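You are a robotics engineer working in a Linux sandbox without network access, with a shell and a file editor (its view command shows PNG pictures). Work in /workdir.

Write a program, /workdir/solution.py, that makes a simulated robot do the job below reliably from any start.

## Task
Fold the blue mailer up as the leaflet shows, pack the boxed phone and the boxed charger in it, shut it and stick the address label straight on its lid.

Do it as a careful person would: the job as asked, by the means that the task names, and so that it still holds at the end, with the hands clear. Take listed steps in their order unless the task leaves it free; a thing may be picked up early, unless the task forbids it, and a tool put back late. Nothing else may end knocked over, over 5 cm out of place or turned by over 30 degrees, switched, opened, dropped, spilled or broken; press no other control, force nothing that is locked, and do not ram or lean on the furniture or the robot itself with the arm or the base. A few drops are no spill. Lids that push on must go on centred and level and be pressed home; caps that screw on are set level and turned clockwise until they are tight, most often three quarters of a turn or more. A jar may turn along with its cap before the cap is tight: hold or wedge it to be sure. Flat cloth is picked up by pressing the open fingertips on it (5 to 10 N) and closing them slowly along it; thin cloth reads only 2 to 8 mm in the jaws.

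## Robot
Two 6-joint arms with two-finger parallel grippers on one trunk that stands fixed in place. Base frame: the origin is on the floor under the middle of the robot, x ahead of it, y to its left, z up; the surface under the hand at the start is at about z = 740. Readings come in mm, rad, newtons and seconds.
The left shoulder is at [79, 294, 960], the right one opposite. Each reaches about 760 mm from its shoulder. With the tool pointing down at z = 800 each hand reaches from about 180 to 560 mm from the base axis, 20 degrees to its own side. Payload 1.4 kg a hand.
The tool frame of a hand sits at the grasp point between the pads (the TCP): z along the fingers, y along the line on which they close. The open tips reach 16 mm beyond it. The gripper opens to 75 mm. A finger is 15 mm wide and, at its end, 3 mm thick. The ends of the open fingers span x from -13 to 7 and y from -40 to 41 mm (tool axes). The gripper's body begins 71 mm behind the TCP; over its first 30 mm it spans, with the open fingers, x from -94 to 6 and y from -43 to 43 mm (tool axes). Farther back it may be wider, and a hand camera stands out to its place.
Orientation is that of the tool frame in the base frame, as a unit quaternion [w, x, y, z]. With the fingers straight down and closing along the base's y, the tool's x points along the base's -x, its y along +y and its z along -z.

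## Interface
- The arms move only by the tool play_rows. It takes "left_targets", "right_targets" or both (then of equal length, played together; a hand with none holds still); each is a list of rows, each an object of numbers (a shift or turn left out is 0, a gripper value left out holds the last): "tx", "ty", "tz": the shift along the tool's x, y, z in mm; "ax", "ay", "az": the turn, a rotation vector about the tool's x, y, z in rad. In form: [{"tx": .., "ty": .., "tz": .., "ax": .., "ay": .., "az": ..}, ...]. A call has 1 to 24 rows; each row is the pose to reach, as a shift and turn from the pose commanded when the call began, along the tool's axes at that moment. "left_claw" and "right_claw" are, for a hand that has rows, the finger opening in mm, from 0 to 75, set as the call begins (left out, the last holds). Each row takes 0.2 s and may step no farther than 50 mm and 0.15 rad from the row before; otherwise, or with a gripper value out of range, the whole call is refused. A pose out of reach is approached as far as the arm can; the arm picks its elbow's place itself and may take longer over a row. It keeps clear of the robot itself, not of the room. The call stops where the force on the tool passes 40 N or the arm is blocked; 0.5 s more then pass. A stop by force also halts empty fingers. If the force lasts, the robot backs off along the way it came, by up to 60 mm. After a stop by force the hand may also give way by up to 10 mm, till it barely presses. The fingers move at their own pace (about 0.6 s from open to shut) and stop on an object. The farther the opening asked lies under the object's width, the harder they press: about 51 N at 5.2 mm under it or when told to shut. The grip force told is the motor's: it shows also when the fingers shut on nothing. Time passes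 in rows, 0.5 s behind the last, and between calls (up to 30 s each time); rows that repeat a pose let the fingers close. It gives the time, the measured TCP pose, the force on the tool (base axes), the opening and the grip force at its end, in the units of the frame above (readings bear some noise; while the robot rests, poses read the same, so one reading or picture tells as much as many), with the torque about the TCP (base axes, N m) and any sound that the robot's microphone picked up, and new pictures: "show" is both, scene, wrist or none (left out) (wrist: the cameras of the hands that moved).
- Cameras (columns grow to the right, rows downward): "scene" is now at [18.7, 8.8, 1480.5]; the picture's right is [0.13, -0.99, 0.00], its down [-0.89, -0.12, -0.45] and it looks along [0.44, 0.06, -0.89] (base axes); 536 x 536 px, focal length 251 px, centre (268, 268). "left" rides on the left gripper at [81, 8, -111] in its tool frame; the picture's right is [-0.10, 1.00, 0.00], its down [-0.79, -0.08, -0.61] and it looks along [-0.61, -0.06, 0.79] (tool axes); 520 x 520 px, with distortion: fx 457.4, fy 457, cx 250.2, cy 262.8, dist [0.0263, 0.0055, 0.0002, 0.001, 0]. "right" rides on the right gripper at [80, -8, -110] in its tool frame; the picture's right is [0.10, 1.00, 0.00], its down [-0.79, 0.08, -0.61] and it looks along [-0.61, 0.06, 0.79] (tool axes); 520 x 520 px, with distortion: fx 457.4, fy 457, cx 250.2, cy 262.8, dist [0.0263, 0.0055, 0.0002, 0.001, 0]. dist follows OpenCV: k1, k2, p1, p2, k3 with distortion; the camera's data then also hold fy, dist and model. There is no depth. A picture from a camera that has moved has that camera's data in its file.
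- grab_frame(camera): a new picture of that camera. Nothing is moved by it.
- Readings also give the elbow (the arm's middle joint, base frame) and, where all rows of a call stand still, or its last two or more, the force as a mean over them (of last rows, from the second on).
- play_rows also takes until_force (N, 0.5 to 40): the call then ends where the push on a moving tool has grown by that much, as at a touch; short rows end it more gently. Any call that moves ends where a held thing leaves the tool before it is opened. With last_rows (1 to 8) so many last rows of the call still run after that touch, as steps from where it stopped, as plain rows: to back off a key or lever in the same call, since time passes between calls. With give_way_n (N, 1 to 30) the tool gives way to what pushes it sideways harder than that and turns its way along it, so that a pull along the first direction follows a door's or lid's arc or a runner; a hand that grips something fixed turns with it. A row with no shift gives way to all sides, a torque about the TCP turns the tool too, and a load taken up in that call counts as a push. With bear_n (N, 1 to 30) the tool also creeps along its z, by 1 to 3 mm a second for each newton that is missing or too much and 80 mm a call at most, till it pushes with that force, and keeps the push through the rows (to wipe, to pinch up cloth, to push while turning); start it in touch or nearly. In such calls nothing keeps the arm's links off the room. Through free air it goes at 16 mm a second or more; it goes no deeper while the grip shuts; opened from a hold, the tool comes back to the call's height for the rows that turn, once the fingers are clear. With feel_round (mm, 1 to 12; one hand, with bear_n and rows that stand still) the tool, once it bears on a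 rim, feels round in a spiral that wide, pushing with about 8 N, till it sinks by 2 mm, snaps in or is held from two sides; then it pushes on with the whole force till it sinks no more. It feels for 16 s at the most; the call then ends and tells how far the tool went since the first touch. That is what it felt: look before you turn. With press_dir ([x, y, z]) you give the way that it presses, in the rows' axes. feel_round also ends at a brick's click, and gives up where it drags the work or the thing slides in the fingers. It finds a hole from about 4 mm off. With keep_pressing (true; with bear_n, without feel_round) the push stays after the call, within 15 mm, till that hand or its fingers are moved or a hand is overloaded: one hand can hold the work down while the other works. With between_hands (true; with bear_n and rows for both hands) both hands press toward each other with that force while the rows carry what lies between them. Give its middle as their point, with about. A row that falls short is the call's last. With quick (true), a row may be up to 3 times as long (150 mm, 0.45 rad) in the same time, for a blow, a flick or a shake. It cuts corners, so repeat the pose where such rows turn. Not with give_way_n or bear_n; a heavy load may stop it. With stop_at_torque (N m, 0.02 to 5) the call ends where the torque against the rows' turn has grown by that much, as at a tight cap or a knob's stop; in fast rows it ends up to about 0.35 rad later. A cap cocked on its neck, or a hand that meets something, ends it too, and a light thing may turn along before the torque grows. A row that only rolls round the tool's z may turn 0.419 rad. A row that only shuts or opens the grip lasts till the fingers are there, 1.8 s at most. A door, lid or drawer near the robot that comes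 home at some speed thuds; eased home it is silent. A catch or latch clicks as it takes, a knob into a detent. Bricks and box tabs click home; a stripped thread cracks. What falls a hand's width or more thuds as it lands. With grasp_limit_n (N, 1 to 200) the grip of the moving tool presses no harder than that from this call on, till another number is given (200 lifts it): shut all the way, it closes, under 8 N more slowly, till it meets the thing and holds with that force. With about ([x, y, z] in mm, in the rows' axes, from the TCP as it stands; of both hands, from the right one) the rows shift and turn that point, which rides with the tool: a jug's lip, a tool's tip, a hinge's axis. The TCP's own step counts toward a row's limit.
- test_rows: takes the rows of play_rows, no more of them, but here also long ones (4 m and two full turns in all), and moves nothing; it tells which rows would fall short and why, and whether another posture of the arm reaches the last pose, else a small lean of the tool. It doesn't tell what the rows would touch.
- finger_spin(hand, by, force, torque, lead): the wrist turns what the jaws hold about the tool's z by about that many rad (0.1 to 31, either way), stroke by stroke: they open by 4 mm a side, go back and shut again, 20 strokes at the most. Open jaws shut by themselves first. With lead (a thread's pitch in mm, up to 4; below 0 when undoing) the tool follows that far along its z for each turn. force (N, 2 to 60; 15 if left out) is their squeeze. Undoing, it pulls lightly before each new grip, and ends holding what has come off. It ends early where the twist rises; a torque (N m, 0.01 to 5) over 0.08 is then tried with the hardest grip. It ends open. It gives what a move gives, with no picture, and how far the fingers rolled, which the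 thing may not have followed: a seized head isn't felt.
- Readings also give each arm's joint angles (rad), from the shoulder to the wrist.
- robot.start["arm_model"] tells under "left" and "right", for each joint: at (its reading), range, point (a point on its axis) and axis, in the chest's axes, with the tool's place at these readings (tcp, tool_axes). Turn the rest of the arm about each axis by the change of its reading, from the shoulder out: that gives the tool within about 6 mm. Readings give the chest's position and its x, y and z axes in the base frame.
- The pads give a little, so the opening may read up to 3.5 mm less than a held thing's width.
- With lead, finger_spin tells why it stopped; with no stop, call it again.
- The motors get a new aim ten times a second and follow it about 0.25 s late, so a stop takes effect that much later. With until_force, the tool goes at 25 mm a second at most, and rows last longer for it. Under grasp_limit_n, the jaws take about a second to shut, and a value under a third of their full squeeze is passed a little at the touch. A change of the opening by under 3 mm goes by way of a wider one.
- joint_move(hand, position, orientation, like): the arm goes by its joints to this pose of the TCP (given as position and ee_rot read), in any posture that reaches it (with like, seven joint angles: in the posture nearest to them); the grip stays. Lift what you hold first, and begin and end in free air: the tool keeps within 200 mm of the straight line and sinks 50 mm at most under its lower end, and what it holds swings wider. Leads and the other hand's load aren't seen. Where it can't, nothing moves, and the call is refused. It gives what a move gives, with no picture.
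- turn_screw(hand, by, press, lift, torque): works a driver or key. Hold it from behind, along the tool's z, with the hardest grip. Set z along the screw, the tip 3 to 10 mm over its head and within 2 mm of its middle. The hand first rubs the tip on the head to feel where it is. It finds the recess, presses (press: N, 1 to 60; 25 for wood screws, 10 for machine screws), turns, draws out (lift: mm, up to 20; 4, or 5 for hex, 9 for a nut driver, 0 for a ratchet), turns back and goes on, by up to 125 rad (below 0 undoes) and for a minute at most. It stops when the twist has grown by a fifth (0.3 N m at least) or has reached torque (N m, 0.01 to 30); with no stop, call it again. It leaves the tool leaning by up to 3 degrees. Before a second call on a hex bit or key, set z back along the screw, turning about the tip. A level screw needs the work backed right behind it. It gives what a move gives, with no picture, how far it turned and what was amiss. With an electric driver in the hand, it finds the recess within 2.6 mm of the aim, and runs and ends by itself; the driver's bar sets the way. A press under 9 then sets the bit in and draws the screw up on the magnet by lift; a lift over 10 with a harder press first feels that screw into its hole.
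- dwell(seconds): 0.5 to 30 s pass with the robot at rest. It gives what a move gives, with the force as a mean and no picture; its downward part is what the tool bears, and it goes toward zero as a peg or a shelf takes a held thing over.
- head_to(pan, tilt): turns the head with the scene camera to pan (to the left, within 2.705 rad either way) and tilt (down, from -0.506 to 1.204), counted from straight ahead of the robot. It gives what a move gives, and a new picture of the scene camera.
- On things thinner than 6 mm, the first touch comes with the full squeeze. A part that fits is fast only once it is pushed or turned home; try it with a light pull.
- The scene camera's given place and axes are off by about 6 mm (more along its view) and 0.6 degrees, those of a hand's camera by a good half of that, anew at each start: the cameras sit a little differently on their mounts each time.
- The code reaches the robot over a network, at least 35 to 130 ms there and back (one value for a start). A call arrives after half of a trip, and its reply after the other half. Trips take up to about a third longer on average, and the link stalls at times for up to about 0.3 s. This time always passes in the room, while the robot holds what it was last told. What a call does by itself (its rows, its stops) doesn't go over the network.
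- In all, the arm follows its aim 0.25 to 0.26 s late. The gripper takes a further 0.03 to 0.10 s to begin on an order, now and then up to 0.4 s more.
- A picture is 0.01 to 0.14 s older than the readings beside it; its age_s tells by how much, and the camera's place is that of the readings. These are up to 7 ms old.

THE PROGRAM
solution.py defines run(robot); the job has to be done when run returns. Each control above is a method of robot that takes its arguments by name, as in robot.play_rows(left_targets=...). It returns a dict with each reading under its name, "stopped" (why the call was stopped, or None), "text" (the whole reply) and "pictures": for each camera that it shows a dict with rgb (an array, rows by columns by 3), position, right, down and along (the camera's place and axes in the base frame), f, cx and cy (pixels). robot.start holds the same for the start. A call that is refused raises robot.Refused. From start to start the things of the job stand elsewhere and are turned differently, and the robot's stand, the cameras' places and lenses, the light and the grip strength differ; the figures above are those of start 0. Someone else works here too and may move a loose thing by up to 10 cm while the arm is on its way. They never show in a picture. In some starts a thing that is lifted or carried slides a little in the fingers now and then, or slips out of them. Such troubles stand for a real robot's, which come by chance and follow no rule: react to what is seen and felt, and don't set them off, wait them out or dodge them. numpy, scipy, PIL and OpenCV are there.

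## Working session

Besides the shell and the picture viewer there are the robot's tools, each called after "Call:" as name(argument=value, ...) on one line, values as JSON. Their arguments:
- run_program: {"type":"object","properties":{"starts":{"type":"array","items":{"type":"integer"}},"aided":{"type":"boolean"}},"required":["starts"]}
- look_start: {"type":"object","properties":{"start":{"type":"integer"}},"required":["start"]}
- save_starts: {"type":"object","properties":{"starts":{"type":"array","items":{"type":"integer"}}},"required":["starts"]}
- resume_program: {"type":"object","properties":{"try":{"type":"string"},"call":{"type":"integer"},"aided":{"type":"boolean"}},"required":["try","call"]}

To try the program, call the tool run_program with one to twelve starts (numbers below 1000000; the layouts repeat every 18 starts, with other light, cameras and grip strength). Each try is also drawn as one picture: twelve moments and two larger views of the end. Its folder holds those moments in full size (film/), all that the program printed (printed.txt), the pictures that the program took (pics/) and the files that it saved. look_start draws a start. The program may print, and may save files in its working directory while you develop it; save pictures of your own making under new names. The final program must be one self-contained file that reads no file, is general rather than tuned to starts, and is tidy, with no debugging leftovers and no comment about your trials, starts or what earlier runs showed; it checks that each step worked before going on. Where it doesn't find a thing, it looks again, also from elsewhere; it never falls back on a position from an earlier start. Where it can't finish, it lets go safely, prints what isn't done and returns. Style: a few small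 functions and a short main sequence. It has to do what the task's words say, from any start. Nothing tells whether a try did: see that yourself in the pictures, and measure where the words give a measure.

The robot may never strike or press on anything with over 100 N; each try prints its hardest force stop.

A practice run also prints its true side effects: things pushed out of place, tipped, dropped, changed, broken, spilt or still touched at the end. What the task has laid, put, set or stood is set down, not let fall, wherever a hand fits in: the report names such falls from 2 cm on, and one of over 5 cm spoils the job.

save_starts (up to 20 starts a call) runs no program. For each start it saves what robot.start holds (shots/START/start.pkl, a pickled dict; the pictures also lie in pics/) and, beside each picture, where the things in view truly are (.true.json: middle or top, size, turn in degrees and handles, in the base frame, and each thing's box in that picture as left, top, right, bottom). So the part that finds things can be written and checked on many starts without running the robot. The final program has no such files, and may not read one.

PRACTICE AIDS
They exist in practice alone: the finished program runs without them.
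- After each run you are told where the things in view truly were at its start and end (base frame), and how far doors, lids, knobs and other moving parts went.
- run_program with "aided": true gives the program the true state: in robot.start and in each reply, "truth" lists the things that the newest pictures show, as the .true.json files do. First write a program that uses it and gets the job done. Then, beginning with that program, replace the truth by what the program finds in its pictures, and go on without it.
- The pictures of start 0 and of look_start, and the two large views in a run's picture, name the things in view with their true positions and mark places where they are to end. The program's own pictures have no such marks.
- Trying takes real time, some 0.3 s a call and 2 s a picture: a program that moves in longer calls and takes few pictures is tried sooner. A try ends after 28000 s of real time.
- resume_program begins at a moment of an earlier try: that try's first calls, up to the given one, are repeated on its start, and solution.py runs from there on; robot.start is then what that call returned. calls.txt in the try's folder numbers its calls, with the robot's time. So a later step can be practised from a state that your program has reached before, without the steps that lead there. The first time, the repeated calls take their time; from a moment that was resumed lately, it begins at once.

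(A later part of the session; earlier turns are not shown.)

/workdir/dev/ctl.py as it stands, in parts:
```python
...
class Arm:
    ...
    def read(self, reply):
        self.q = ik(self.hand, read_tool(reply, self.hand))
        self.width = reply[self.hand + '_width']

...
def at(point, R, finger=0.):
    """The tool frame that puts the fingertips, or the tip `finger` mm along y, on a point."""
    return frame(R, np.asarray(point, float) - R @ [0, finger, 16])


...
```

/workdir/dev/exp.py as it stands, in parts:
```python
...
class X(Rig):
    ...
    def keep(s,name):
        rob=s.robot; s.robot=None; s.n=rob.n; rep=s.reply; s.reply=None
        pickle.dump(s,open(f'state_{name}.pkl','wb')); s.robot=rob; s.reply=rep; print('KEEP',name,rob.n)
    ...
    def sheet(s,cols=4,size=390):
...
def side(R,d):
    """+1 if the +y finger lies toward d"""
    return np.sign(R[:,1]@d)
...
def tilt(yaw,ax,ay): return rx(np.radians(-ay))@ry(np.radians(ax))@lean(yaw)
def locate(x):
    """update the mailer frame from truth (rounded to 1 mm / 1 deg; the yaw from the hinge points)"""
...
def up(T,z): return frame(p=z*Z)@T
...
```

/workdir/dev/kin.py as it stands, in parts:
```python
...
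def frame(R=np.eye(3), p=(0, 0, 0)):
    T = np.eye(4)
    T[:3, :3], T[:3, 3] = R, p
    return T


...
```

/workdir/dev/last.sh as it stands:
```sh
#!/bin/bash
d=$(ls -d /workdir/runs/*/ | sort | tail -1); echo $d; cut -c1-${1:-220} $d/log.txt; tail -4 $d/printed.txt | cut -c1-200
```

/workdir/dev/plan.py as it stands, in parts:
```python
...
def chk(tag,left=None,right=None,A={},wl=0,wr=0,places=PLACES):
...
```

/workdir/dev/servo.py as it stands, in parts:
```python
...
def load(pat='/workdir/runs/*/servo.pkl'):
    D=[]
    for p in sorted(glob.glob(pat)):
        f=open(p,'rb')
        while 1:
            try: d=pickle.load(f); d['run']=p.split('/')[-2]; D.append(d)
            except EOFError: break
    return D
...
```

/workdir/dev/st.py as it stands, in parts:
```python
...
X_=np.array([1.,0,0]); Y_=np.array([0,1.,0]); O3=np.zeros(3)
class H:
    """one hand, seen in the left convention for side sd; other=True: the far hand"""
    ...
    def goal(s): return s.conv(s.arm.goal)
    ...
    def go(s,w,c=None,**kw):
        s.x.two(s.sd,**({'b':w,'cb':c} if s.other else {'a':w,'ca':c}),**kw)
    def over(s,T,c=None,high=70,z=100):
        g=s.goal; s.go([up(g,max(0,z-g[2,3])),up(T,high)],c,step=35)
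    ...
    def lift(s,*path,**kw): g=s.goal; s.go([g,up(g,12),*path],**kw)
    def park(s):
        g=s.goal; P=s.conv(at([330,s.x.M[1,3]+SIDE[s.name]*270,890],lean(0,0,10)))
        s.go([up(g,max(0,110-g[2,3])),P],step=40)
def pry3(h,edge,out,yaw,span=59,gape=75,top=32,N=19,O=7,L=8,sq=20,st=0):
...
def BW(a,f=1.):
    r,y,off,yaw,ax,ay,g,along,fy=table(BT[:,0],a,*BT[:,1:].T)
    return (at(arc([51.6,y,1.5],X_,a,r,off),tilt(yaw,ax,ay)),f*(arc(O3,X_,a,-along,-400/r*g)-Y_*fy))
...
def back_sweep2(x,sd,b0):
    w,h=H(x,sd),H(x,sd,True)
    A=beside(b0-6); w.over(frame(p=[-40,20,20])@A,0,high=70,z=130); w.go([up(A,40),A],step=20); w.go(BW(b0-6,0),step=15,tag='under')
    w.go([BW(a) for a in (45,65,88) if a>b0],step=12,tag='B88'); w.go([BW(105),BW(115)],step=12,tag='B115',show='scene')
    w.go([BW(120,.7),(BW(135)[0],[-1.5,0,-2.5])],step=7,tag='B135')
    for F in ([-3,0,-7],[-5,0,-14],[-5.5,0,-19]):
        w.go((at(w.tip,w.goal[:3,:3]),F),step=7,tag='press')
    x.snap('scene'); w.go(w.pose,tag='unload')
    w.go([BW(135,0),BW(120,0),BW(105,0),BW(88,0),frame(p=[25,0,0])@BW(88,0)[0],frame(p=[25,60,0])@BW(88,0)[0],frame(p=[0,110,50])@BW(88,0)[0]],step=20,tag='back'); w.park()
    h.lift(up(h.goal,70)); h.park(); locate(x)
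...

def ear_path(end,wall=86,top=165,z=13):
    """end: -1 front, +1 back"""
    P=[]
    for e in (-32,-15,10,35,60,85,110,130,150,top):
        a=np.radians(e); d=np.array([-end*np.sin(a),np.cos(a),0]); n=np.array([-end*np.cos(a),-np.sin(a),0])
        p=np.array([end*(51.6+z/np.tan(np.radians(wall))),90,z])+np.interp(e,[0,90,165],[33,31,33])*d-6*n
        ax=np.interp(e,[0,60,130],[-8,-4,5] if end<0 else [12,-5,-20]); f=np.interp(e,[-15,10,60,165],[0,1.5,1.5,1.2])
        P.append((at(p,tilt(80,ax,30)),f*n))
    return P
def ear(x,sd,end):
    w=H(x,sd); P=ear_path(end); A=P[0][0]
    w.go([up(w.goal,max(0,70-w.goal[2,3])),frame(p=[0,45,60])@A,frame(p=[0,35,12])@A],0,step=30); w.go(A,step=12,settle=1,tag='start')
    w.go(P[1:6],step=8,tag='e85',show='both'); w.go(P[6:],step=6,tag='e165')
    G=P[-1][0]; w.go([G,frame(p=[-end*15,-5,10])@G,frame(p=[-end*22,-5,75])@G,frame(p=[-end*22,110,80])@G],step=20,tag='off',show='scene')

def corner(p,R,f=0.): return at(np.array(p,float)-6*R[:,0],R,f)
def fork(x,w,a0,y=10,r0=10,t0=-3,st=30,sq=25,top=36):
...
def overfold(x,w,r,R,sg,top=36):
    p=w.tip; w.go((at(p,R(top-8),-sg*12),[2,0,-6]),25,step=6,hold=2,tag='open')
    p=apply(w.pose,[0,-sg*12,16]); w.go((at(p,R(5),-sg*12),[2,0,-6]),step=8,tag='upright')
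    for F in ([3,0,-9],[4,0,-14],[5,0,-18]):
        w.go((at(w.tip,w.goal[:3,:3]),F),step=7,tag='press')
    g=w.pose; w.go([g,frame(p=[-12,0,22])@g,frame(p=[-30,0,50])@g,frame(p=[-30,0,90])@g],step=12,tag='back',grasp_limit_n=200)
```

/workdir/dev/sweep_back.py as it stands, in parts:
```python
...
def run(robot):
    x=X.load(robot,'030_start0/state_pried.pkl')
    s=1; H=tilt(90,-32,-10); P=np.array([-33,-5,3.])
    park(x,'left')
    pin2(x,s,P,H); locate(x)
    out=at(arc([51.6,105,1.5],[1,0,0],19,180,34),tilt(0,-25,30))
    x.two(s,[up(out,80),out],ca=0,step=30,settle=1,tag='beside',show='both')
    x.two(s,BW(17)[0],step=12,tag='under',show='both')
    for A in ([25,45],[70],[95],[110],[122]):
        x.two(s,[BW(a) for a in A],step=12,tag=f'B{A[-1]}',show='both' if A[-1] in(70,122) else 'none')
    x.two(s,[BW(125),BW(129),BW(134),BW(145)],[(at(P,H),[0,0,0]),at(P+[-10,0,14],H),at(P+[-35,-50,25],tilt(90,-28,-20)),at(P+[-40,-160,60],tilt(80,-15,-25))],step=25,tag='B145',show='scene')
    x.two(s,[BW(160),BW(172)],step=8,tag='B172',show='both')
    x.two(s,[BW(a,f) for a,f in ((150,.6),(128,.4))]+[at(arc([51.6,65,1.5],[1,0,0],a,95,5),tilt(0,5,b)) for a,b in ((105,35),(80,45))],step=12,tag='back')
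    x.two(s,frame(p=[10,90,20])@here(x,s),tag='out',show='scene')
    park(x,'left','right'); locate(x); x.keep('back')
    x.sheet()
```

View /workdir/v/s0.png

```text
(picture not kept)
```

```bash
cd /workdir/dev
cat > ../solution.py <<'E'
import sys; sys.path.insert(0,'/workdir/dev')
from st import *
def run(robot):
    x=X.load(robot,'047_start0/state_out.pkl'); w=H(x,1); h=H(x,1,True); locate(x)
    try:
        for k in range(3):
            a=np.radians(x.A['front'])
            if a>.33: break
            pry3(w,[-51.6-63*np.cos(a),45,0],[-1,0,0],-90,top=36,N=17,O=6); locate(x)
        r,R,sg=fork(x,w,x.A['front'])
        overfold(x,w,r,R,sg); locate(x); x.keep('front')
        back_sweep2(x,1,x.A['back']); x.keep('walls'); x.robot.pics=[]
        T=at([5,-30,3],tilt(100,-6,-22)); h.over(frame(p=[-15,0,0])@T,0,high=80); h.go(up(T,8),step=12,settle=1); h.go([up(T,-1),(T,[0,0,-20])],step=4,tag='pin'); x.keep('pin')
        ear(x,1,-1); ear(x,1,1); w.park(); x.keep('ears')
    finally: x.sheet()
E
sed -i "s/,show='both')\$/)/" st.py; sed -i "s/tag='start',show='both')/tag='start')/; s/tag='F90',show='both')/tag='F90')/; s/tag='turn',show='both')/tag='turn')/; s/tag='upright',show='both')/tag='upright')/; s/tag='under',show='both')/tag='under')/" st.py; grep -n "show=" st.py | cut -c1-200
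```

```text
67:    w.go([BW(a) for a in (65,88)],step=12,tag='B88',show='scene')
75:    w.go([BW(a) for a in (45,65,88) if a>b0],step=12,tag='B88'); w.go([BW(105),BW(115)],step=12,tag='B115',show='scene')
116:    w.go(P[1:6],step=8,tag='e85',show='both'); w.go(P[6:],step=6,tag='e165')
117:    G=P[-1][0]; w.go([G,frame(p=[-end*15,-5,10])@G,frame(p=[-end*22,-5,75])@G,frame(p=[-end*22,110,80])@G],step=20,tag='off',show='scene')
```

Call:
resume_program(try="047_start0", call=43, aided=true)

```text
start 0: the program ran to its end; ended at 242 s after 65 calls; force stops 0; side effects: pc mailer is still touched; picture: runs/050_start0/film.png
truly, at the start (base frame, mm): blue mailer middle [376.0, 36.0, 741.0], turned -86.0 degrees; boxed phone middle [547.0, -158.0, 749.0], turned 46.0 degrees; blue mailer inside top [380.0, 37.0, 743.0], turned -86.0 degrees; boxed charger middle [366.0, -279.0, 750.0], turned 77.0 degrees; address label middle [414.0, 384.0, 815.0], turned -90.0 degrees; blue mailer left wall top middle [363.0, 196.0, 741.0], turned to -0.0 degrees (shut 90.0, open 0.0); blue mailer left outer wall middle [366.0, 161.0, 741.0], turned to -0.0 degrees (shut 90.0, open 0.0); blue mailer left inner wall middle [360.0, 229.0, 741.0], turned to -0.0 degrees (shut 90.0, open 0.0); blue mailer left front ear middle [286.0, 142.0, 741.0], turned to -0.0 degrees (shut 90.0, open 0.0); blue mailer left back ear middle [448.0, 155.0, 741.0], turned to 0.0 degrees (shut 90.0, open 0.0); blue mailer front wall middle [293.0, 30.0, 741.0], turned to 0.0 degrees (shut 90.0, open 0.0); blue mailer right front ear middle [303.0, -82.0, 741.0], turned to -0.0 degrees (shut 90.0, open 0.0); blue mailer back wall middle [459.0, 43.0, 741.0], turned to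 -0.0 degrees (shut 90.0, open 0.0); blue mailer left lid wing middle [531.0, 154.0, 741.0], turned to 0.0 degrees (shut 90.0, open 0.0); label feeder middle [457.0, 384.0, 777.0], turned -90.0 degrees; blue mailer right inner wall middle [391.0, -157.0, 741.0], turned to -0.0 degrees (shut 90.0, open 0.0)
truly, at the end (base frame, mm): blue mailer middle [379.0, 32.0, 741.0], turned -90.0 degrees; boxed charger middle [366.0, -279.0, 750.0], turned 77.0 degrees; address label middle [414.0, 384.0, 815.0], turned -90.0 degrees; blue mailer back wall middle [440.0, 32.0, 772.0], turned to 74.1 degrees (shut 90.0, open 0.0); blue mailer front wall middle [309.0, 31.0, 766.0], turned to 53.2 degrees (shut 90.0, open 0.0); blue mailer right outer wall middle [380.0, -93.0, 741.0], turned to 0.0 degrees (shut 90.0, open 0.0); blue mailer right back ear middle [444.0, -80.0, 769.0], turned to -10.6 degrees (shut 90.0, open 0.0); blue mailer right front ear middle [310.0, -81.0, 766.0], turned to 0.1 degrees (shut 90.0, open 0.0); blue mailer right wall top middle [380.0, -128.0, 742.0], turned to 0.2 degrees (shut 90.0, open 0.0); blue mailer lid middle [461.0, 32.0, 850.0], turned to 0.9 degrees (shut 90.0, open 0.0); blue mailer left back ear middle [417.0, 123.0, 777.0], turned to 86.9 degrees (shut 90.0, open 0.0); blue mailer left front ear middle [327.0, 125.0, 779.0], turned to 79.2 degrees (shut 90.0, open 0.0); blue mailer right inner wall middle [380.0, -162.0, 742.0], turned to 0.3 degrees (shut 90.0, open 0.0); blue mailer left outer wall middle [379.0, 157.0, 742.0], turned to 0.2 degrees (shut 90.0, open 0.0); blue mailer left lid wing middle [461.0, 137.0, 850.0], turned to -0.0 degrees (shut 90.0, open 0.0); blue mailer left inner wall middle [379.0, 225.0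, 742.0], turned to -0.0 degrees (shut 90.0, open 0.0)
truly, parts that move: blue mailer left wall top turns from 90 (shut) to 0 (open) degrees: -0 at the start, -0 to -0 on the way, -0 at the end; blue mailer left outer wall turns from 90 (shut) to 0 (open) degrees: -0 at the start, -0 to 0.5 on the way, 0.2 at the end; blue mailer left inner wall turns from 90 (shut) to 0 (open) degrees: -0 at the start, -0 to -0 on the way, -0 at the end; blue mailer left front ear turns from 90 (shut) to 0 (open) degrees: -0 at the start, -0 to 146.7 on the way, 79.2 at the end; blue mailer left back ear turns from 90 (shut) to 0 (open) degrees: 0 at the start, -27.3 to 161.5 on the way, 86.9 at the end; blue mailer front wall turns from 90 (shut) to 0 (open) degrees: 0 at the start, 0 to 125.7 on the way, 53.2 at the end; blue mailer right front ear turns from 90 (shut) to 0 (open) degrees: -0 at the start, -0 to 0.1 on the way, 0.1 at the end; blue mailer back wall turns from 90 (shut) to 0 (open) degrees: -0 at the start, -0 to 147.6 on the way, 74.1 at the end
```

```bash
/workdir/dev/last.sh 200
```

```text
/workdir/runs/050_start0/
    located 44 [379.3  31.3] 0.0 M[379, 31, 742] 0 t0 
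    land miss [-2.5 -1.4  0. ]
 53 land       l [-82.8  44.6   0.8] e[-1.8 -0.4  0.1] f[ -0.5  -0.1 -16.8] w75 r16 | M[379, 31, 742] 0 t0 F=10 B=39 
 54 close      l [-87.7  45.4   1.5] e[-3.2  0.4  0.3] f[ -0.9  -0.  -16.9] w53 r14 | M[378, 31, 742] 1 t0 F=9 B=39 l.fing~front:2
 55 crack      l [-85.1  44.9  12. ] e[ 1.9 -0.6  2.7] f[ -2.3  -0.6 -15. ] w52 r16 | M[378, 31, 741] 1 t0 F=27 B=39 l.fing~front:2
 56 pried      l [-76.4  45.4  21.9] e[4.4 0.5 3.5] f[  0.6  -0.7 -11.8] w52 r18 | M[378, 31, 741] 1 t0 F=48 B=39 l.fing~front:1
 58 off        l [-93.   46.6  84.8] e[-0.5  1.8 -0.2] f[0.4 0.2 0.7] w70 r7 | M[379, 31, 742] 0 t0 F=22 B=38 
    located 59 [379.4  31.4] 0.4 M[379, 31, 742] 0 t0 F=22 B=38
 63 land       l [-87.3   6.5   7.8] e[ 2.3  1.7 -0.3] f[-0.  -0.3 -5.7] w58 r1 | M[379, 31, 741] 0 t0 F=19 B=38 
 64 close      l [-90.4   8.2  15.2] e[-3.5  3.4  5.4] f[  1.4  -3.  -11.5] w34 r13 | M[379, 31, 741] 0 t0 F=27 B=38 l.fing~front:0
 65 F45        l [-86.9   8.3  32.7] e[-0.7  3.5  2.3] f[-1.1 -0.6 -3.7] w17 r3 | M[379, 31, 741] 0 t0 F=46 B=38 l.fing~front:0
 66 F90        l [-53.4   7.7  48.6] e[-1.8  2.9 -0.8] f[-1.  -0.4 -3.5] w3 r8 | M[379, 31, 741] 0 t0 F=88 B=38 l.fing~front:0
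 67 turn       l [-23.4   7.8  39.2] e[-0.   3.  -1.1] f[-0.3 -0.5 -4.4] w2 r9 | M[379, 31, 741] 0 t0 F=126 B=38 l.fing~front:0
 68 open       l [-19.   14.6  22.8] e[ -6.2   6.8 -10.8] f[ 2.6  0.1 -3.5] w26 r4 | M[380, 31, 741] 0 t0 F=122 B=38 l.fing~front:0
 69 upright    l [-32.1  22.6  17.8] e[-14.5   8.1  -9.8] f[ 3.1  0.1 -3.7] w26 r5 | M[380, 32, 741] 0 t0 F=98 B=38 l.fing~front:0
 70 press      l [-35.6  29.7   8.1] e[-3.5  7.1 -9.7] f[ 2.2  1.1 -3.3] w26 r4 | M[380, 32, 741] 0 t0 F=93 B=38 l.fing~front:0
 71 press      l [-36.4  29.7   7.1] e[-0.8  0.  -1. ] f[  3.9   0.2 -11.9] w26 r17 | M[380, 32, 741] 0 t0 F=93 B=38 l.fing~front:0
 72 press      l [-36.   30.2   6.7] e[ 0.3  0.6 -0.4] f[  4.9  -0.  -16.6] w26 r22 | M[380, 32, 741] 0 t0 F=93 B=38 l.fing~front:0
 73 back       l [-65.7  30.   98.3] e[ 0.3 -0.2  1.6] f[0.1 0.3 0.3] w25 r3 | M[380, 32, 742] 0 t0 F=68 B=38 
    located 74 [380.2  31.6] -0.1 M[380, 32, 742] 0 t0 F=68 B=38
KEEP front 74
 77 under      l [208.5  47.1  74.2] e[-4.1  1.6 -5.4] f[ 0.7 -1.  -1. ] w0 r3 | M[380, 32, 743] 0 t1 B=38 ro=1 l.fing~tuck:3
 78 B88        l [ 55.   45.2 167.2] e[-9.5  0.2 -3.9] f[-0.9 -0.1 -0.2] w0 r13 | M[380, 32, 742] 0 t1 B=88 Lid=6 
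 79 B115       l [-6.7 27.6 95.8] e[-17.4   4.3  -6.1] f[-0.6  0.4 -0.9] w0 r4 | M[380, 32, 741] 0 t0 F=68 B=122 Lid=6 
 80 B135       l [ 7.  20.4 49.9] e[-7.1  0.4  3.8] f[-0.8 -0.4 -4.2] w0 r7 | M[380, 32, 741] 0 t0 F=68 B=135 Lid=2 lbe=-1 
 81 press      l [ 3.5 21.3 46.2] e[-3.5  0.9 -3.6] f[-2.8  0.6 -5.7] w0 r8 | M[380, 32, 741] 0 t0 F=68 B=138 Lid=2 lbe=-4 
 82 press      l [-0.7 22.1 41.2] e[-4.2  0.8 -5.1] f[ -4.8   1.6 -10.4] w0 r11 | M[380, 32, 741] 0 t0 F=68 B=142 Lid=2 lbe=-11 
 83 press      l [-5.  23.4 36.1] e[-4.3  1.3 -5.1] f[ -5.    0.9 -16.1] w0 r16 | M[380, 32, 741] 0 t0 F=68 B=146 Lid=2 lbe=-19 
    snap 84 scene  M[380, 32, 741] 0 t0 F=68 B=148 Lid=2 lbe=-24 rbe=-24
 85 unload     l [-1.5 19.9 40.7] e[ 3.5 -3.5  4.6] f[-0.7 -0.2 -2.3] w0 r7 | M[380, 32, 741] 0 t0 F=68 B=147 Lid=2 lbe=-27 rbe=-27 
MARGIN back left 0.01915419582681177
 87 back       l [ 65.1 155.6 220.2] e[ 0.5  0.6 -1. ] f[ 0.3  0.1 -0. ] w0 r7 | M[380, 32, 742] 0 t0 F=68 B=85 Lid=2 lbe=-11 rbe=-11 ro=-1 
MARGIN None left 0.019154195826811327
    located 91 [379.7  31.7] 0.0 M[380, 32, 742] 0 t0 
KEEP walls 91
 95 pin        r [  1.6 -33.7   3.2] e[-3.4 -3.7  0.2] f[ -0.2   0.6 -19.3] w0 r18 | M[380, 32, 741] 0 t0 F=68 B=85 Lid=1 lbe=-11 rbe=-11 
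KEEP pin 95
 98 start      l [-74.3 115.   13.4] e[0.8 0.2 0.4] f[ 1.4 -2.8 -3.1] w0 r1 | M[380, 32, 741] 0 t0 F=68 B=85 Lid=1 lfe=3 rbe=-11 l.fing~front ear+:0
 99 e85        l [-25.4  98.9  11.6] e[-3.4  0.2 -1.4] f[ 0.3 -2.  -0.8] w0 r4 | M[380, 32, 741] 0 t0 F=67 B=85 Lid=1 lfe=84 lbe=-11 
100 e165       l [-37.   67.9   8.1] e[ 1.2  8.2 -4.9] f[-1.6 -3.8 -1.4] w0 r7 | M[380, 32, 741] 0 t0 F=47 B=85 Lid=1 lfe=147 lbe=-11 
101 off        l [-14.9 170.2  90. ] e[ 1.3  0.5 -3. ] f[-0.5  0.1 -0.4] w0 r2 | M[379, 32, 741] 0 t0 F=53 B=85 Lid=1 lfe=79 lbe=-11 
104 start      l [ 74.1 114.6   9.8] e[-1.  -0.2 -3.2] f[ 0.1 -0.5  0. ] w0 r6 | M[379, 32, 741] 0 t0 F=53 B=85 Lid=1 lbe=-11 
105 e85        l [21.3 98.  13.7] e[-0.8 -0.7  0.7] f[ 0.2 -1.8 -0.6] w0 r5 | M[379, 32, 741] 0 t0 F=53 B=86 Lid=1 lfe=79 lbe=89 
106 e165       l [41.2 59.5 13.8] e[ 3.  -0.2  0.8] f[ 2.  -1.8 -2.1] w0 r5 | M[379, 32, 741] 0 t0 F=53 B=78 Lid=1 lfe=79 lbe=162 cam~body:16 l.body~wing+:1
107 off        l [ 17.5 168.9  93.9] e[ 1.3 -0.7  0.9] f[-1.5  2.2  3.2] w0 r5 | M[379, 32, 741] 0 t0 F=53 B=74 lfe=79 lbe=87 
KEEP ears 108
```

```bash
cd /workdir/dev
python - <<'E'
s=open('st.py').read()
a=s.index('def ear_path'); b=s.index('def corner')
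s=s[:a]+'''def ear_path(end,wall=86,top=158,z=13,w=0):
    """end: -1 front, +1 back"""
    P=[]
    for e in (-32,-15,10,35,60,85,110,130,150,top):
        if e>top: continue
        a=np.radians(e); d=np.array([-end*np.sin(a),np.cos(a),0]); n=np.array([-end*np.cos(a),-np.sin(a),0])
        p=np.array([end*(51.6+z/np.tan(np.radians(wall))),90,z])+np.interp(e,[0,90,165],[33,31,33])*d-6*n
        ax=np.interp(e,[0,60,130],[-8,-4,0] if end<0 else [12,-5,-20]); f=np.interp(e,[-15,10,60,165],[0,1.5,1.5,1.2])
        R=tilt(80,ax,30); P.append((at(p,R,side(R,X_)*w/2),f*n))
    return P
def ear(x,sd,end):
    w=H(x,sd); gape=48 if end<0 else 0; P=ear_path(end,top=130 if end<0 else 158,w=gape); A=P[0][0]
    w.go([up(w.goal,max(0,70-w.goal[2,3])),frame(p=[0,45,60])@A,frame(p=[0,35,12])@A],gape,step=30); w.go(A,step=12,settle=1)
    w.go(P[1:6],step=8,tag='e85'); w.go(P[6:],step=6,tag='e130')
    if end<0:
        G=at([-50,63,15],tilt(86,0,28)); w.go(G,0,step=5,hold=4,grasp_limit_n=25,tag='squeeze',show='both')
        G=frame(p=[12,0,0])@G; w.go(G,40,hold=2,grasp_limit_n=200); w.go([up(G,65),frame(p=[0,110,80])@G],step=20,tag='off',show='scene')
    else:
        G=P[-1][0]; w.go([G,frame(p=[-15,-5,10])@G,frame(p=[-30,-5,75])@G,frame(p=[-30,110,80])@G],step=20,tag='off',show='scene')
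def hold(h,p=(5,-30,3),R=tilt(100,-6,-22),N=20):
    T=at(p,R); h.over(frame(p=[-15,0,0])@T,0,high=80); h.go(up(T,8),step=12,settle=1); h.go([up(T,-1),(T,[0,0,-N])],step=4,tag='pin')
def unhold(h): g=h.goal; h.lift(frame(p=[-12,-20,80])@g); h.park()
def nudge(x,sd):
    w=H(x,sd); R=tilt(-60,-20,25); P=lambda a,y,z:at([a,y,z],R)
    w.go([P(0,170,190),P(130,130,200),P(135,55,195)],0,step=30); w.go([P(46,55,190)],step=15,tag='nudge'); w.go([P(90,55,195),P(90,130,205),P(0,170,190)],step=25,tag='nudged',show='scene')

'''+s[b:]
s=s.replace("w.go((at(p,R(top-8),-sg*12),[2,0,-6]),25,step=6,hold=2,tag='open')","w.go((at(p,R(top-8),-sg*12),[4,0,-4.5]),25,step=6,hold=2,tag='open')")
s=s.replace("w.go((at(p,R(5),-sg*12),[2,0,-6]),step=8,tag='upright')","w.go((at(p,R(5),-sg*12),[4,0,-6]),step=8,tag='upright')")
s=s.replace("for F in ([3,0,-9],[4,0,-14],[5,0,-18]):","for F in ([5,0,-9],[6,0,-14],[6.5,0,-18]):")
s=s.replace("g=w.pose; w.go([g,frame(p=[-12,0,22])@g,frame(p=[-30,0,50])@g,frame(p=[-30,0,90])@g],step=12","g=w.pose; w.go([g,frame(p=[-14,0,14])@g,frame(p=[-38,0,24])@g,frame(p=[-62,0,28])@g,frame(p=[-58,0,90])@g],step=12")
s=s.replace("frame(p=[0,110,50])@BW(88,0)[0]]","at([30,170,190],tilt(-20,0,25))]")
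open('st.py','w').write(s)
E
cat > t.py <<'E'
from plan import *
PL=[(416,47),(380,31),(350,-15),(400,130),(400,240),(350,130)]
R=tilt(-60,-20,25)
Hd=at([5,-30,3],tilt(100,-6,-22))
for p in ((0,170,190),(130,130,200),(135,55,195),(46,55,190),(90,130,205)): chk(str(p),at(p,R),Hd,{'back':75,'front':85},places=PL)
chk('x',at([30,170,190],tilt(-20,0,25)),Hd,{'back':85,'front':85},places=PL)
chk('sq',at([-50,63,15],tilt(86,0,28)),Hd,{'back':85,'front':90},places=PL)
E
python t.py | cut -c1-200
cat > ../solution.py <<'E'
import sys; sys.path.insert(0,'/workdir/dev')
from st import *
def run(robot):
    x=X.load(robot,'047_start0/state_out.pkl'); w=H(x,1); h=H(x,1,True); locate(x)
    try:
        for k in range(3):
            a=np.radians(x.A['front'])
            if a>.33: break
            pry3(w,[-51.6-63*np.cos(a),45,0],[-1,0,0],-90,top=36,N=17,O=6); locate(x)
        r,R,sg=fork(x,w,x.A['front'])
        overfold(x,w,r,R,sg); locate(x); x.keep('front')
        back_sweep2(x,1,x.A['back']); x.keep('walls'); x.robot.pics=[]
        hold(h); ear(x,1,-1); ear(x,1,1); w.park(); unhold(h); locate(x); x.keep('ears1')
        w=H(x,-1); h=H(x,-1,True)
        hold(h); ear(x,-1,-1); ear(x,-1,1); x.keep('ears2'); w.park(); unhold(h); nudge(x,1); H(x,1).park(); locate(x); x.keep('ears')
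    finally: x.sheet()
E
```

```text
(0, 170, 190) lm 0.83 0.85 0.90 0.71 0.50 0.68 rm 1.08 1.11 0.96 0.90 -1.00 1.12 |  | 
(130, 130, 200) lm 0.63 0.72 0.79 0.60 0.42 0.68 rm 1.08 1.11 0.96 0.90 -1.00 1.12 |  | 
(135, 55, 195) lm 0.63 0.73 0.77 0.67 0.56 0.77 rm 1.08 1.11 0.96 0.90 -1.00 1.12 |  | 
(46, 55, 190) lm 0.85 0.90 0.93 0.84 0.70 0.87 rm 1.08 1.11 0.96 0.90 -1.00 1.12 | fing~w5:50 fing~body:58 | 
(90, 130, 205) lm 0.70 0.77 0.82 0.65 0.47 0.70 rm 1.08 1.11 0.96 0.90 -1.00 1.12 |  | 
x         lm 0.22 0.33 0.43 0.14 -0.10 0.24 rm 1.08 1.11 0.96 0.90 -1.00 1.12 |  | 
sq        lm 0.32 0.23 0.02 0.62 0.92 0.58 rm 1.08 1.11 0.96 0.90 -1.00 1.12 | cam~body:36 cam~mot:51 | l.fing~front:0 l.fing~front ear+:0
```

```bash
cd /workdir/dev; sed -i 's/at(\[30,170,190\],tilt(-20,0,25))/at([30,170,190],tilt(-50,-15,25))/' st.py
```

```text
(no output)
```

Call:
resume_program(try="047_start0", call=43, aided=true)

```text
start 0: the program ran to its end; ended at 334 s after 101 calls; force stops 4, the hardest at 57 N; side effects: none; picture: runs/051_start0/film.png
truly, at the start (base frame, mm): blue mailer middle [376.0, 36.0, 741.0], turned -86.0 degrees; boxed phone middle [547.0, -158.0, 749.0], turned 46.0 degrees; blue mailer inside top [380.0, 37.0, 743.0], turned -86.0 degrees; boxed charger middle [366.0, -279.0, 750.0], turned 77.0 degrees; address label middle [414.0, 384.0, 815.0], turned -90.0 degrees; blue mailer left wall top middle [363.0, 196.0, 741.0], turned to -0.0 degrees (shut 90.0, open 0.0); blue mailer left outer wall middle [366.0, 161.0, 741.0], turned to -0.0 degrees (shut 90.0, open 0.0); blue mailer left inner wall middle [360.0, 229.0, 741.0], turned to -0.0 degrees (shut 90.0, open 0.0); blue mailer left front ear middle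 [286.0, 142.0, 741.0], turned to -0.0 degrees (shut 90.0, open 0.0); blue mailer left back ear middle [448.0, 155.0, 741.0], turned to 0.0 degrees (shut 90.0, open 0.0); blue mailer front wall middle [293.0, 30.0, 741.0], turned to 0.0 degrees (shut 90.0, open 0.0); blue mailer right front ear middle [303.0, -82.0, 741.0], turned to -0.0 degrees (shut 90.0, open 0.0); blue mailer back wall middle [459.0, 43.0, 741.0], turned to -0.0 degrees (shut 90.0, open 0.0); blue mailer left lid wing middle [531.0, 154.0, 741.0], turned to 0.0 degrees (shut 90.0, open 0.0); label feeder middle [457.0, 384.0, 777.0], turned -90.0 degrees; blue mailer right inner wall middle [391.0, -157.0, 741.0], turned to -0.0 degrees (shut 90.0, open 0.0)
truly, at the end (base frame, mm): blue mailer middle [434.0, 56.0, 741.0], turned -98.0 degrees; boxed phone middle [547.0, -158.0, 749.0], turned 46.0 degrees; blue mailer inside top [438.0, 55.0, 743.0], turned -98.0 degrees; boxed charger middle [366.0, -279.0, 750.0], turned 77.0 degrees; address label middle [414.0, 384.0, 815.0], turned -90.0 degrees; blue mailer left front ear middle [389.0, 175.0, 770.0], turned to -1.1 degrees (shut 90.0, open 0.0); label feeder middle [457.0, 384.0, 777.0], turned -90.0 degrees; blue mailer right inner wall middle [408.0, -136.0, 742.0], turned to 0.3 degrees (shut 90.0, open 0.0); blue mailer left inner wall middle [459.0, 248.0, 742.0], turned to 0.0 degrees (shut 90.0, open 0.0); blue mailer left wall top middle [455.0, 214.0, 742.0], turned to 0.0 degrees (shut 90.0, open 0.0); blue mailer right wall top middle [412.0, -103.0, 742.0], turned to 0.1 degrees (shut 90.0, open 0.0); blue mailer left outer wall middle [450.0, 180.0, 742.0], turned to 0.0 degrees (shut 90.0, open 0.0); blue mailer left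 lid wing middle [507.0, 152.0, 854.0], turned to -0.0 degrees (shut 90.0, open 0.0); blue mailer right front ear middle [359.0, -48.0, 770.0], turned to -1.4 degrees (shut 90.0, open 0.0); blue mailer right lid wing middle [479.0, -56.0, 854.0], turned to 0.0 degrees (shut 90.0, open 0.0); blue mailer right outer wall middle [417.0, -68.0, 742.0], turned to 0.0 degrees (shut 90.0, open 0.0)
truly, parts that move: blue mailer left wall top turns from 90 (shut) to 0 (open) degrees: -0 at the start, -0 to -0 on the way, 0 at the end; blue mailer left outer wall turns from 90 (shut) to 0 (open) degrees: -0 at the start, -0 to 0.5 on the way, 0 at the end; blue mailer left inner wall turns from 90 (shut) to 0 (open) degrees: -0 at the start, -0 to -0 on the way, 0 at the end; blue mailer left front ear turns from 90 (shut) to 0 (open) degrees: -0 at the start, -13.6 to 11.3 on the way, -1.1 at the end; blue mailer left back ear turns from 90 (shut) to 0 (open) degrees: 0 at the start, -27.4 to 0 on the way, -10.7 at the end; blue mailer front wall turns from 90 (shut) to 0 (open) degrees: 0 at the start, 0 to 143.7 on the way, 73.2 at the end; blue mailer right front ear turns from 90 (shut) to 0 (open) degrees: -0 at the start, -13.6 to 2.4 on the way, -1.4 at the end; blue mailer back wall turns from 90 (shut) to 0 (open) degrees: -0 at the start, -0 to 148 on the way, 85.3 at the end
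```

```bash
/workdir/dev/last.sh 190 | tail -n +6
```

```text
 58 close      l [-87.6  44.6   1.3] e[-3.1 -0.4  0.1] f[ -0.7   0.1 -14.4] w54 r15 | M[378, 31, 742] 1 t0 F=9 B=39 l.fing~front:3
 59 crack      l [-85.4  44.6  11.7] e[ 1.5 -0.1  2.1] f[ -2.3  -0.8 -13.3] w53 r16 | M[378, 31, 741] 1 t0 F=26 B=39 l.fing~front:2
 60 pried      l [-76.1  45.5  21.8] e[4.9 0.9 3.1] f[  0.4  -0.5 -12.2] w52 r17 | M[378, 31, 741] 1 t0 F=49 B=39 l.fing~front:1
 62 off        l [-92.2  43.9  84.8] e[ 0.1 -0.7 -0.1] f[ 0.1  0.3 -0.5] w70 r7 | M[379, 31, 742] 0 t0 F=22 B=38 
    located 63 [378.6  31.4] 0.4 M[379, 31, 742] 0 t0 F=22 B=38
 67 land       l [-89.8   4.4   8.3] e[-0.1 -0.4  0.3] f[-0.5  0.6 -3.7] w58 r5 | M[379, 31, 742] 0 t0 F=18 B=38 
 68 close      l [-92.3   7.6  15.4] e[-5.3  2.8  5.6] f[  1.4  -3.2 -11.3] w32 r9 | M[379, 31, 741] 0 t0 F=24 B=38 l.fing~front:0
 69 F45        l [-92.9   8.4  31.5] e[-6.6  3.6  1.1] f[ 0.  -0.5 -4.7] w16 r4 | M[379, 31, 741] 0 t0 F=38 B=38 l.fing~front:3
 70 F90        l [-78.8   8.9  46. ] e[-27.2   4.1  -3.7] f[ 2.5  0.1 -5.1] w11 r11 | M[379, 31, 741] 0 t0 F=58 B=38 
 71 turn       l [-18.8   6.9  45.7] e[4.5 2.1 5.3] f[-1.6 -1.1 -7.1] w2 r11 | M[379, 31, 741] 0 t0 F=126 B=38 Lid=1 
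 72 open       l [-7.7 13.5 29.2] e[  0.4   6.6 -10.9] f[ 3.8 -0.2 -2.2] w26 r1 | M[383, 32, 742] -1 t0 F=126 B=38 Lid=1 l.fing~front:0
 73 upright    l [-3.6 14.4 31.9] e[ 2.8  1.1 -1.9] f[ 3.6  0.2 -6.1] w26 r3 | M[383, 32, 741] -1 t0 F=135 B=38 Lid=1 l.fing~front:4
 74 press      l [-3.9 13.8 30.1] e[-0.3 -0.6 -1.8] f[ 4.6  0.5 -7.7] w26 r14 | M[383, 32, 741] -1 t0 F=138 B=38 Lid=1 lfe=-2 rfe=-2 
 75 press      l [-2.7 14.5 27.8] e[ 1.2  0.7 -2.4] f[  5.7   0.4 -12.7] w26 r16 | M[383, 32, 741] -1 t0 F=141 B=38 Lid=1 lfe=-7 rfe=-7 
 76 press      l [-1.3 15.  25.7] e[ 1.4  0.6 -2.1] f[  6.3   0.3 -16.8] w26 r18 | M[383, 32, 741] -1 t0 F=144 B=38 Lid=1 lfe=-14 rfe=-14 
 77 back       l [-58.8  15.4 116.7] e[0.5 0.4 1. ] f[-0.1  0.5  1. ] w25 r4 | M[383, 32, 742] -1 t0 F=83 B=38 lfe=-5 rfe=-5 
    located 78 [382.8  31.6] -0.6 M[383, 32, 742] -1 t0 F=83 B=38 lfe=-5 rfe=-5
KEEP front 78
 81 under      l [211.4  46.1  73.1] e[-1.5  0.6 -6.1] f[ 0.  -0.3 -0.9] w0 r9 | M[383, 32, 742] -1 t0 B=38 rfe=-5 l.fing~tuck:2
 82 B88        l [ 56.   46.3 168.7] e[-8.5  1.3 -2.4] f[-1.  -0.6 -0.5] w0 r7 | M[383, 32, 744] -1 t1 B=88 Lid=6 rfe=-5 rbe=-1 ro=1 l.fing~tuck:3
 83 B115       l [-5.3 25.6 96.9] e[-16.    2.3  -5. ] f[-0.4  0.4 -1.1] w0 r6 | M[383, 32, 741] -1 t0 F=83 B=121 Lid=6 lfe=-5 rfe=-5 
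 84 B135       l [ 7.1 21.1 49.2] e[-7.   1.1  3.2] f[-0.7 -0.8 -4.4] w0 r4 | M[383, 32, 741] -1 t0 F=83 B=135 Lid=2 lfe=-5 rfe=-5 lbe=-1 
 85 press      l [ 3.8 22.1 46. ] e[-3.3  1.  -3.2] f[-2.8  0.2 -6.5] w0 r10 | M[383, 32, 741] -1 t0 F=83 B=138 Lid=2 lfe=-5 rfe=-5 lbe=-4 
 86 press      l [-0.4 22.7 41.1] e[-4.2  0.6 -4.9] f[ -4.6   0.8 -12. ] w0 r14 | M[383, 32, 741] -1 t0 F=83 B=142 Lid=2 lfe=-5 rfe=-5 lbe=-10 
 87 press      l [-5.2 23.7 35.7] e[-4.8  1.  -5.4] f[ -5.1   1.  -16.5] w0 r17 | M[382, 32, 741] -1 t0 F=83 B=146 Lid=2 lfe=-5 rfe=-5 lbe=-20 
    snap 88 scene  M[382, 32, 741] -1 t0 F=83 B=148 Lid=2 lfe=-5 rfe=-5 lbe=-26 rbe=-26
 89 unload     l [-0.4 20.9 40.5] e[ 4.8 -2.8  4.8] f[-0.8 -0.7 -3. ] w0 r7 | M[382, 32, 741] -1 t0 F=83 B=147 Lid=2 lfe=-5 rfe=-5 lbe=-27 rbe=-27 
 91 back       l [ 28.7 168.2 192.2] e[-1.3 -1.8  2.2] f[ 0.7 -0.1 -1.4] w0 r7 | M[382, 32, 742] 0 t0 Lid=1 lfe=-5 rfe=-5 lbe=-11 rbe=-11 ro=-1 
    located 95 [381.7  31.7] 0.0 M[382, 32, 742] 0 t0 lfe=-5 rfe=-5
KEEP walls 95
 99 pin        r [  3.8 -32.7   3.5] e[-1.2 -2.7  0.5] f[ -0.1   0.3 -19.2] w0 r15 | M[382, 32, 741] 0 t0 F=83 B=85 Lid=1 lfe=-5 rfe=-5 lbe=-11 rbe=-11 
   ! 101 ['stopped in row 4 (left hand): the force on the tool passed its limit at 40 N (the readings are from after the stop); the commanded pose is now the measured one']
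103 e85        l [-43.7 101.8  14. ] e[1.9 0.1 4. ] f[ 0.4 -5.  -5. ] w48 r7 | M[396, 26, 741] -10 t0 F=96 B=82 Lid=1 lfe=5 rfe=-5 rbe=-11 
104 e130       l [-56.8  74.3   9.3] e[-9.1 -3.3 -1.6] f[ 0.4 -0.  -0.2] w48 r4 | M[397, 25, 741] -11 t0 F=96 B=82 Lid=1 lfe=4 rfe=-5 rbe=-11 
105 squeeze    l [-53.4  62.   14.6] e[-3.4 -1.  -0.4] f[0.  0.9 0.5] w0 r2 | M[397, 25, 741] -11 t0 F=84 B=82 Lid=1 lfe=1 rfe=-5 lbe=-11 rbe=-11 l.fing~front:0 l.fing~front ear+:0
107 off        l [-37.8 171.8  95.8] e[ 0.2 -1.2  0.8] f[0.6 1.2 1.6] w40 r5 | M[402, 25, 741] -14 t0 F=84 B=81 Lid=1 lfe=1 rfe=-5 rbe=-11 
111 e85        l [18.7 92.7 17.3] e[-3.4 -6.   4.3] f[ 0.6 -0.4 -0.8] w0 r7 | M[402, 25, 741] -14 t0 F=81 B=81 Lid=1 rfe=-5 lbe=-11 rbe=-11 
112 e130       l [52.  62.9 22.1] e[17.3  1.1  9.1] f[ 0.9 -2.7 -2.8] w0 r7 | M[401, 25, 741] -14 t0 F=89 B=81 lfe=11 rfe=-5 lbe=-11 rbe=-11 cam~body:18 l.fing~back:0 l.fing~back ear+:1 l.bo
113 off        l [  3.5 171.9  90.7] e[-1.1  0.1 -2.3] f[-1.5  2.   3.2] w0 r3 | M[401, 25, 741] -13 t0 F=74 B=81 Lid=1 lfe=-1 rfe=-5 rbe=-11 
    located 117 [400.7  24.7] -13.0 M[401, 25, 741] -13 t0 lfe=-1 rfe=-5 rbe=-11
KEEP ears1 117
121 pin        l [-0.5 32.3  2. ] e[-5.5  2.3 -1. ] f[  0.   -0.3 -18.9] w0 r17 | M[401, 25, 741] -13 t0 F=74 B=81 Lid=1 lfe=-1 rfe=-5 lbe=-11 rbe=-11 
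MARGIN None right -0.11536886790985523
MARGIN None right -0.23957628191405256
   ! 123 ['stopped in row 4 (right hand): the force on the tool passed its limit at 57 N (the readings are from after the stop); the commanded pose is now the measured one']
MARGIN e85 right -0.19641974099453874
   ! 125 ['stopped in row 4 (right hand): the force on the tool passed its limit at 52 N (the readings are from after the stop); the commanded pose is now the measured one']
125 e85        r [-116.6 -152.2   10.7] e[0. 0. 0.] f[ 0.2 -2.7  3.2] w48 r3 | M[402, 24, 741] -13 t0 F=74 B=81 Lid=1 lfe=-1 rfe=-5 lbe=-11 
MARGIN e130 right -0.11523691374793943
   ! 126 ['stopped in row 6 (right hand): the force on the tool passed its limit at 40 N (the readings are from after the stop); the commanded pose is now the measured one']
126 e130       r [-114.8 -150.5    9.1] e[0. 0. 0.] f[ 0.4 -2.3  2.8] w48 r1 | M[402, 24, 741] -13 t0 F=74 B=81 Lid=1 lfe=-1 rfe=-5 lbe=-11 
MARGIN squeeze right -0.2743941727828769
128 squeeze    r [-66.8 -67.7   8.1] e[-16.8  -4.7  -6.9] f[-0.1 -0.7  1.3] w0 r4 | M[424, 41, 742] -8 t0 F=76 B=79 Lid=1 lfe=-1 rfe=-1 rbe=-11 r.fing~front:0 r.fing~front ear-:0
MARGIN None right -0.24692501345618645
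MARGIN off right -0.24692501345618645
130 off        r [ -39.6 -172.1   95.1] e[-1.6  0.9  0.1] f[-0.4 -3.2  4. ] w40 r4 | M[437, 47, 742] -1 t0 F=79 B=78 Lid=1 lfe=-1 rfe=1 rbe=-11 
MARGIN e85 right -0.03773597776677429
134 e85        r [ 15.3 -92.6  17.3] e[-6.8  6.1  4.3] f[ 0.1 -0.2  0.1] w0 r5 | M[436, 49, 741] -2 t0 F=78 B=78 Lid=1 lfe=-1 rfe=-1 rbe=-11 
MARGIN e130 right -0.18762029341956055
135 e130       r [ 30.6 -58.9  11.8] e[-4.   2.9 -1.2] f[ 0.4  0.3 -0.8] w0 r4 | M[437, 55, 741] -6 t0 F=74 B=78 Lid=1 lfe=-1 rfe=-2 rbe=-11 body~cam:18 r.body~wing-:4
MARGIN off right -0.25222754290547256
136 off        r [   2.9 -172.5   93.9] e[-1.8 -0.6  0.9] f[-1.2 -1.6  2.4] w0 r4 | M[434, 56, 741] -8 t0 F=73 B=78 Lid=1 lfe=-1 rfe=-1 rbe=-11 
KEEP ears2 136
141 nudge      l [ 47.9  52.4 191.9] e[ 1.9 -2.6  1.9] f[ 0.5 -0.3 -0.7] w0 r11 | M[433, 56, 743] -8 t1 F=73 B=101 Lid=2 lfe=-1 rfe=-1 rbe=-11 
142 nudged     l [ -0.6 167.7 190.6] e[-0.6 -2.3  0.6] f[-0.7 -0.2  2.4] w0 r7 | M[434, 56, 741] -8 t0 F=73 B=85 Lid=2 lfe=-1 lbe=-11 
    located 144 [433.7  55.7] -8.0 M[434, 56, 741] -8 t0 lfe=-1 rfe=-1
KEEP ears 144
```

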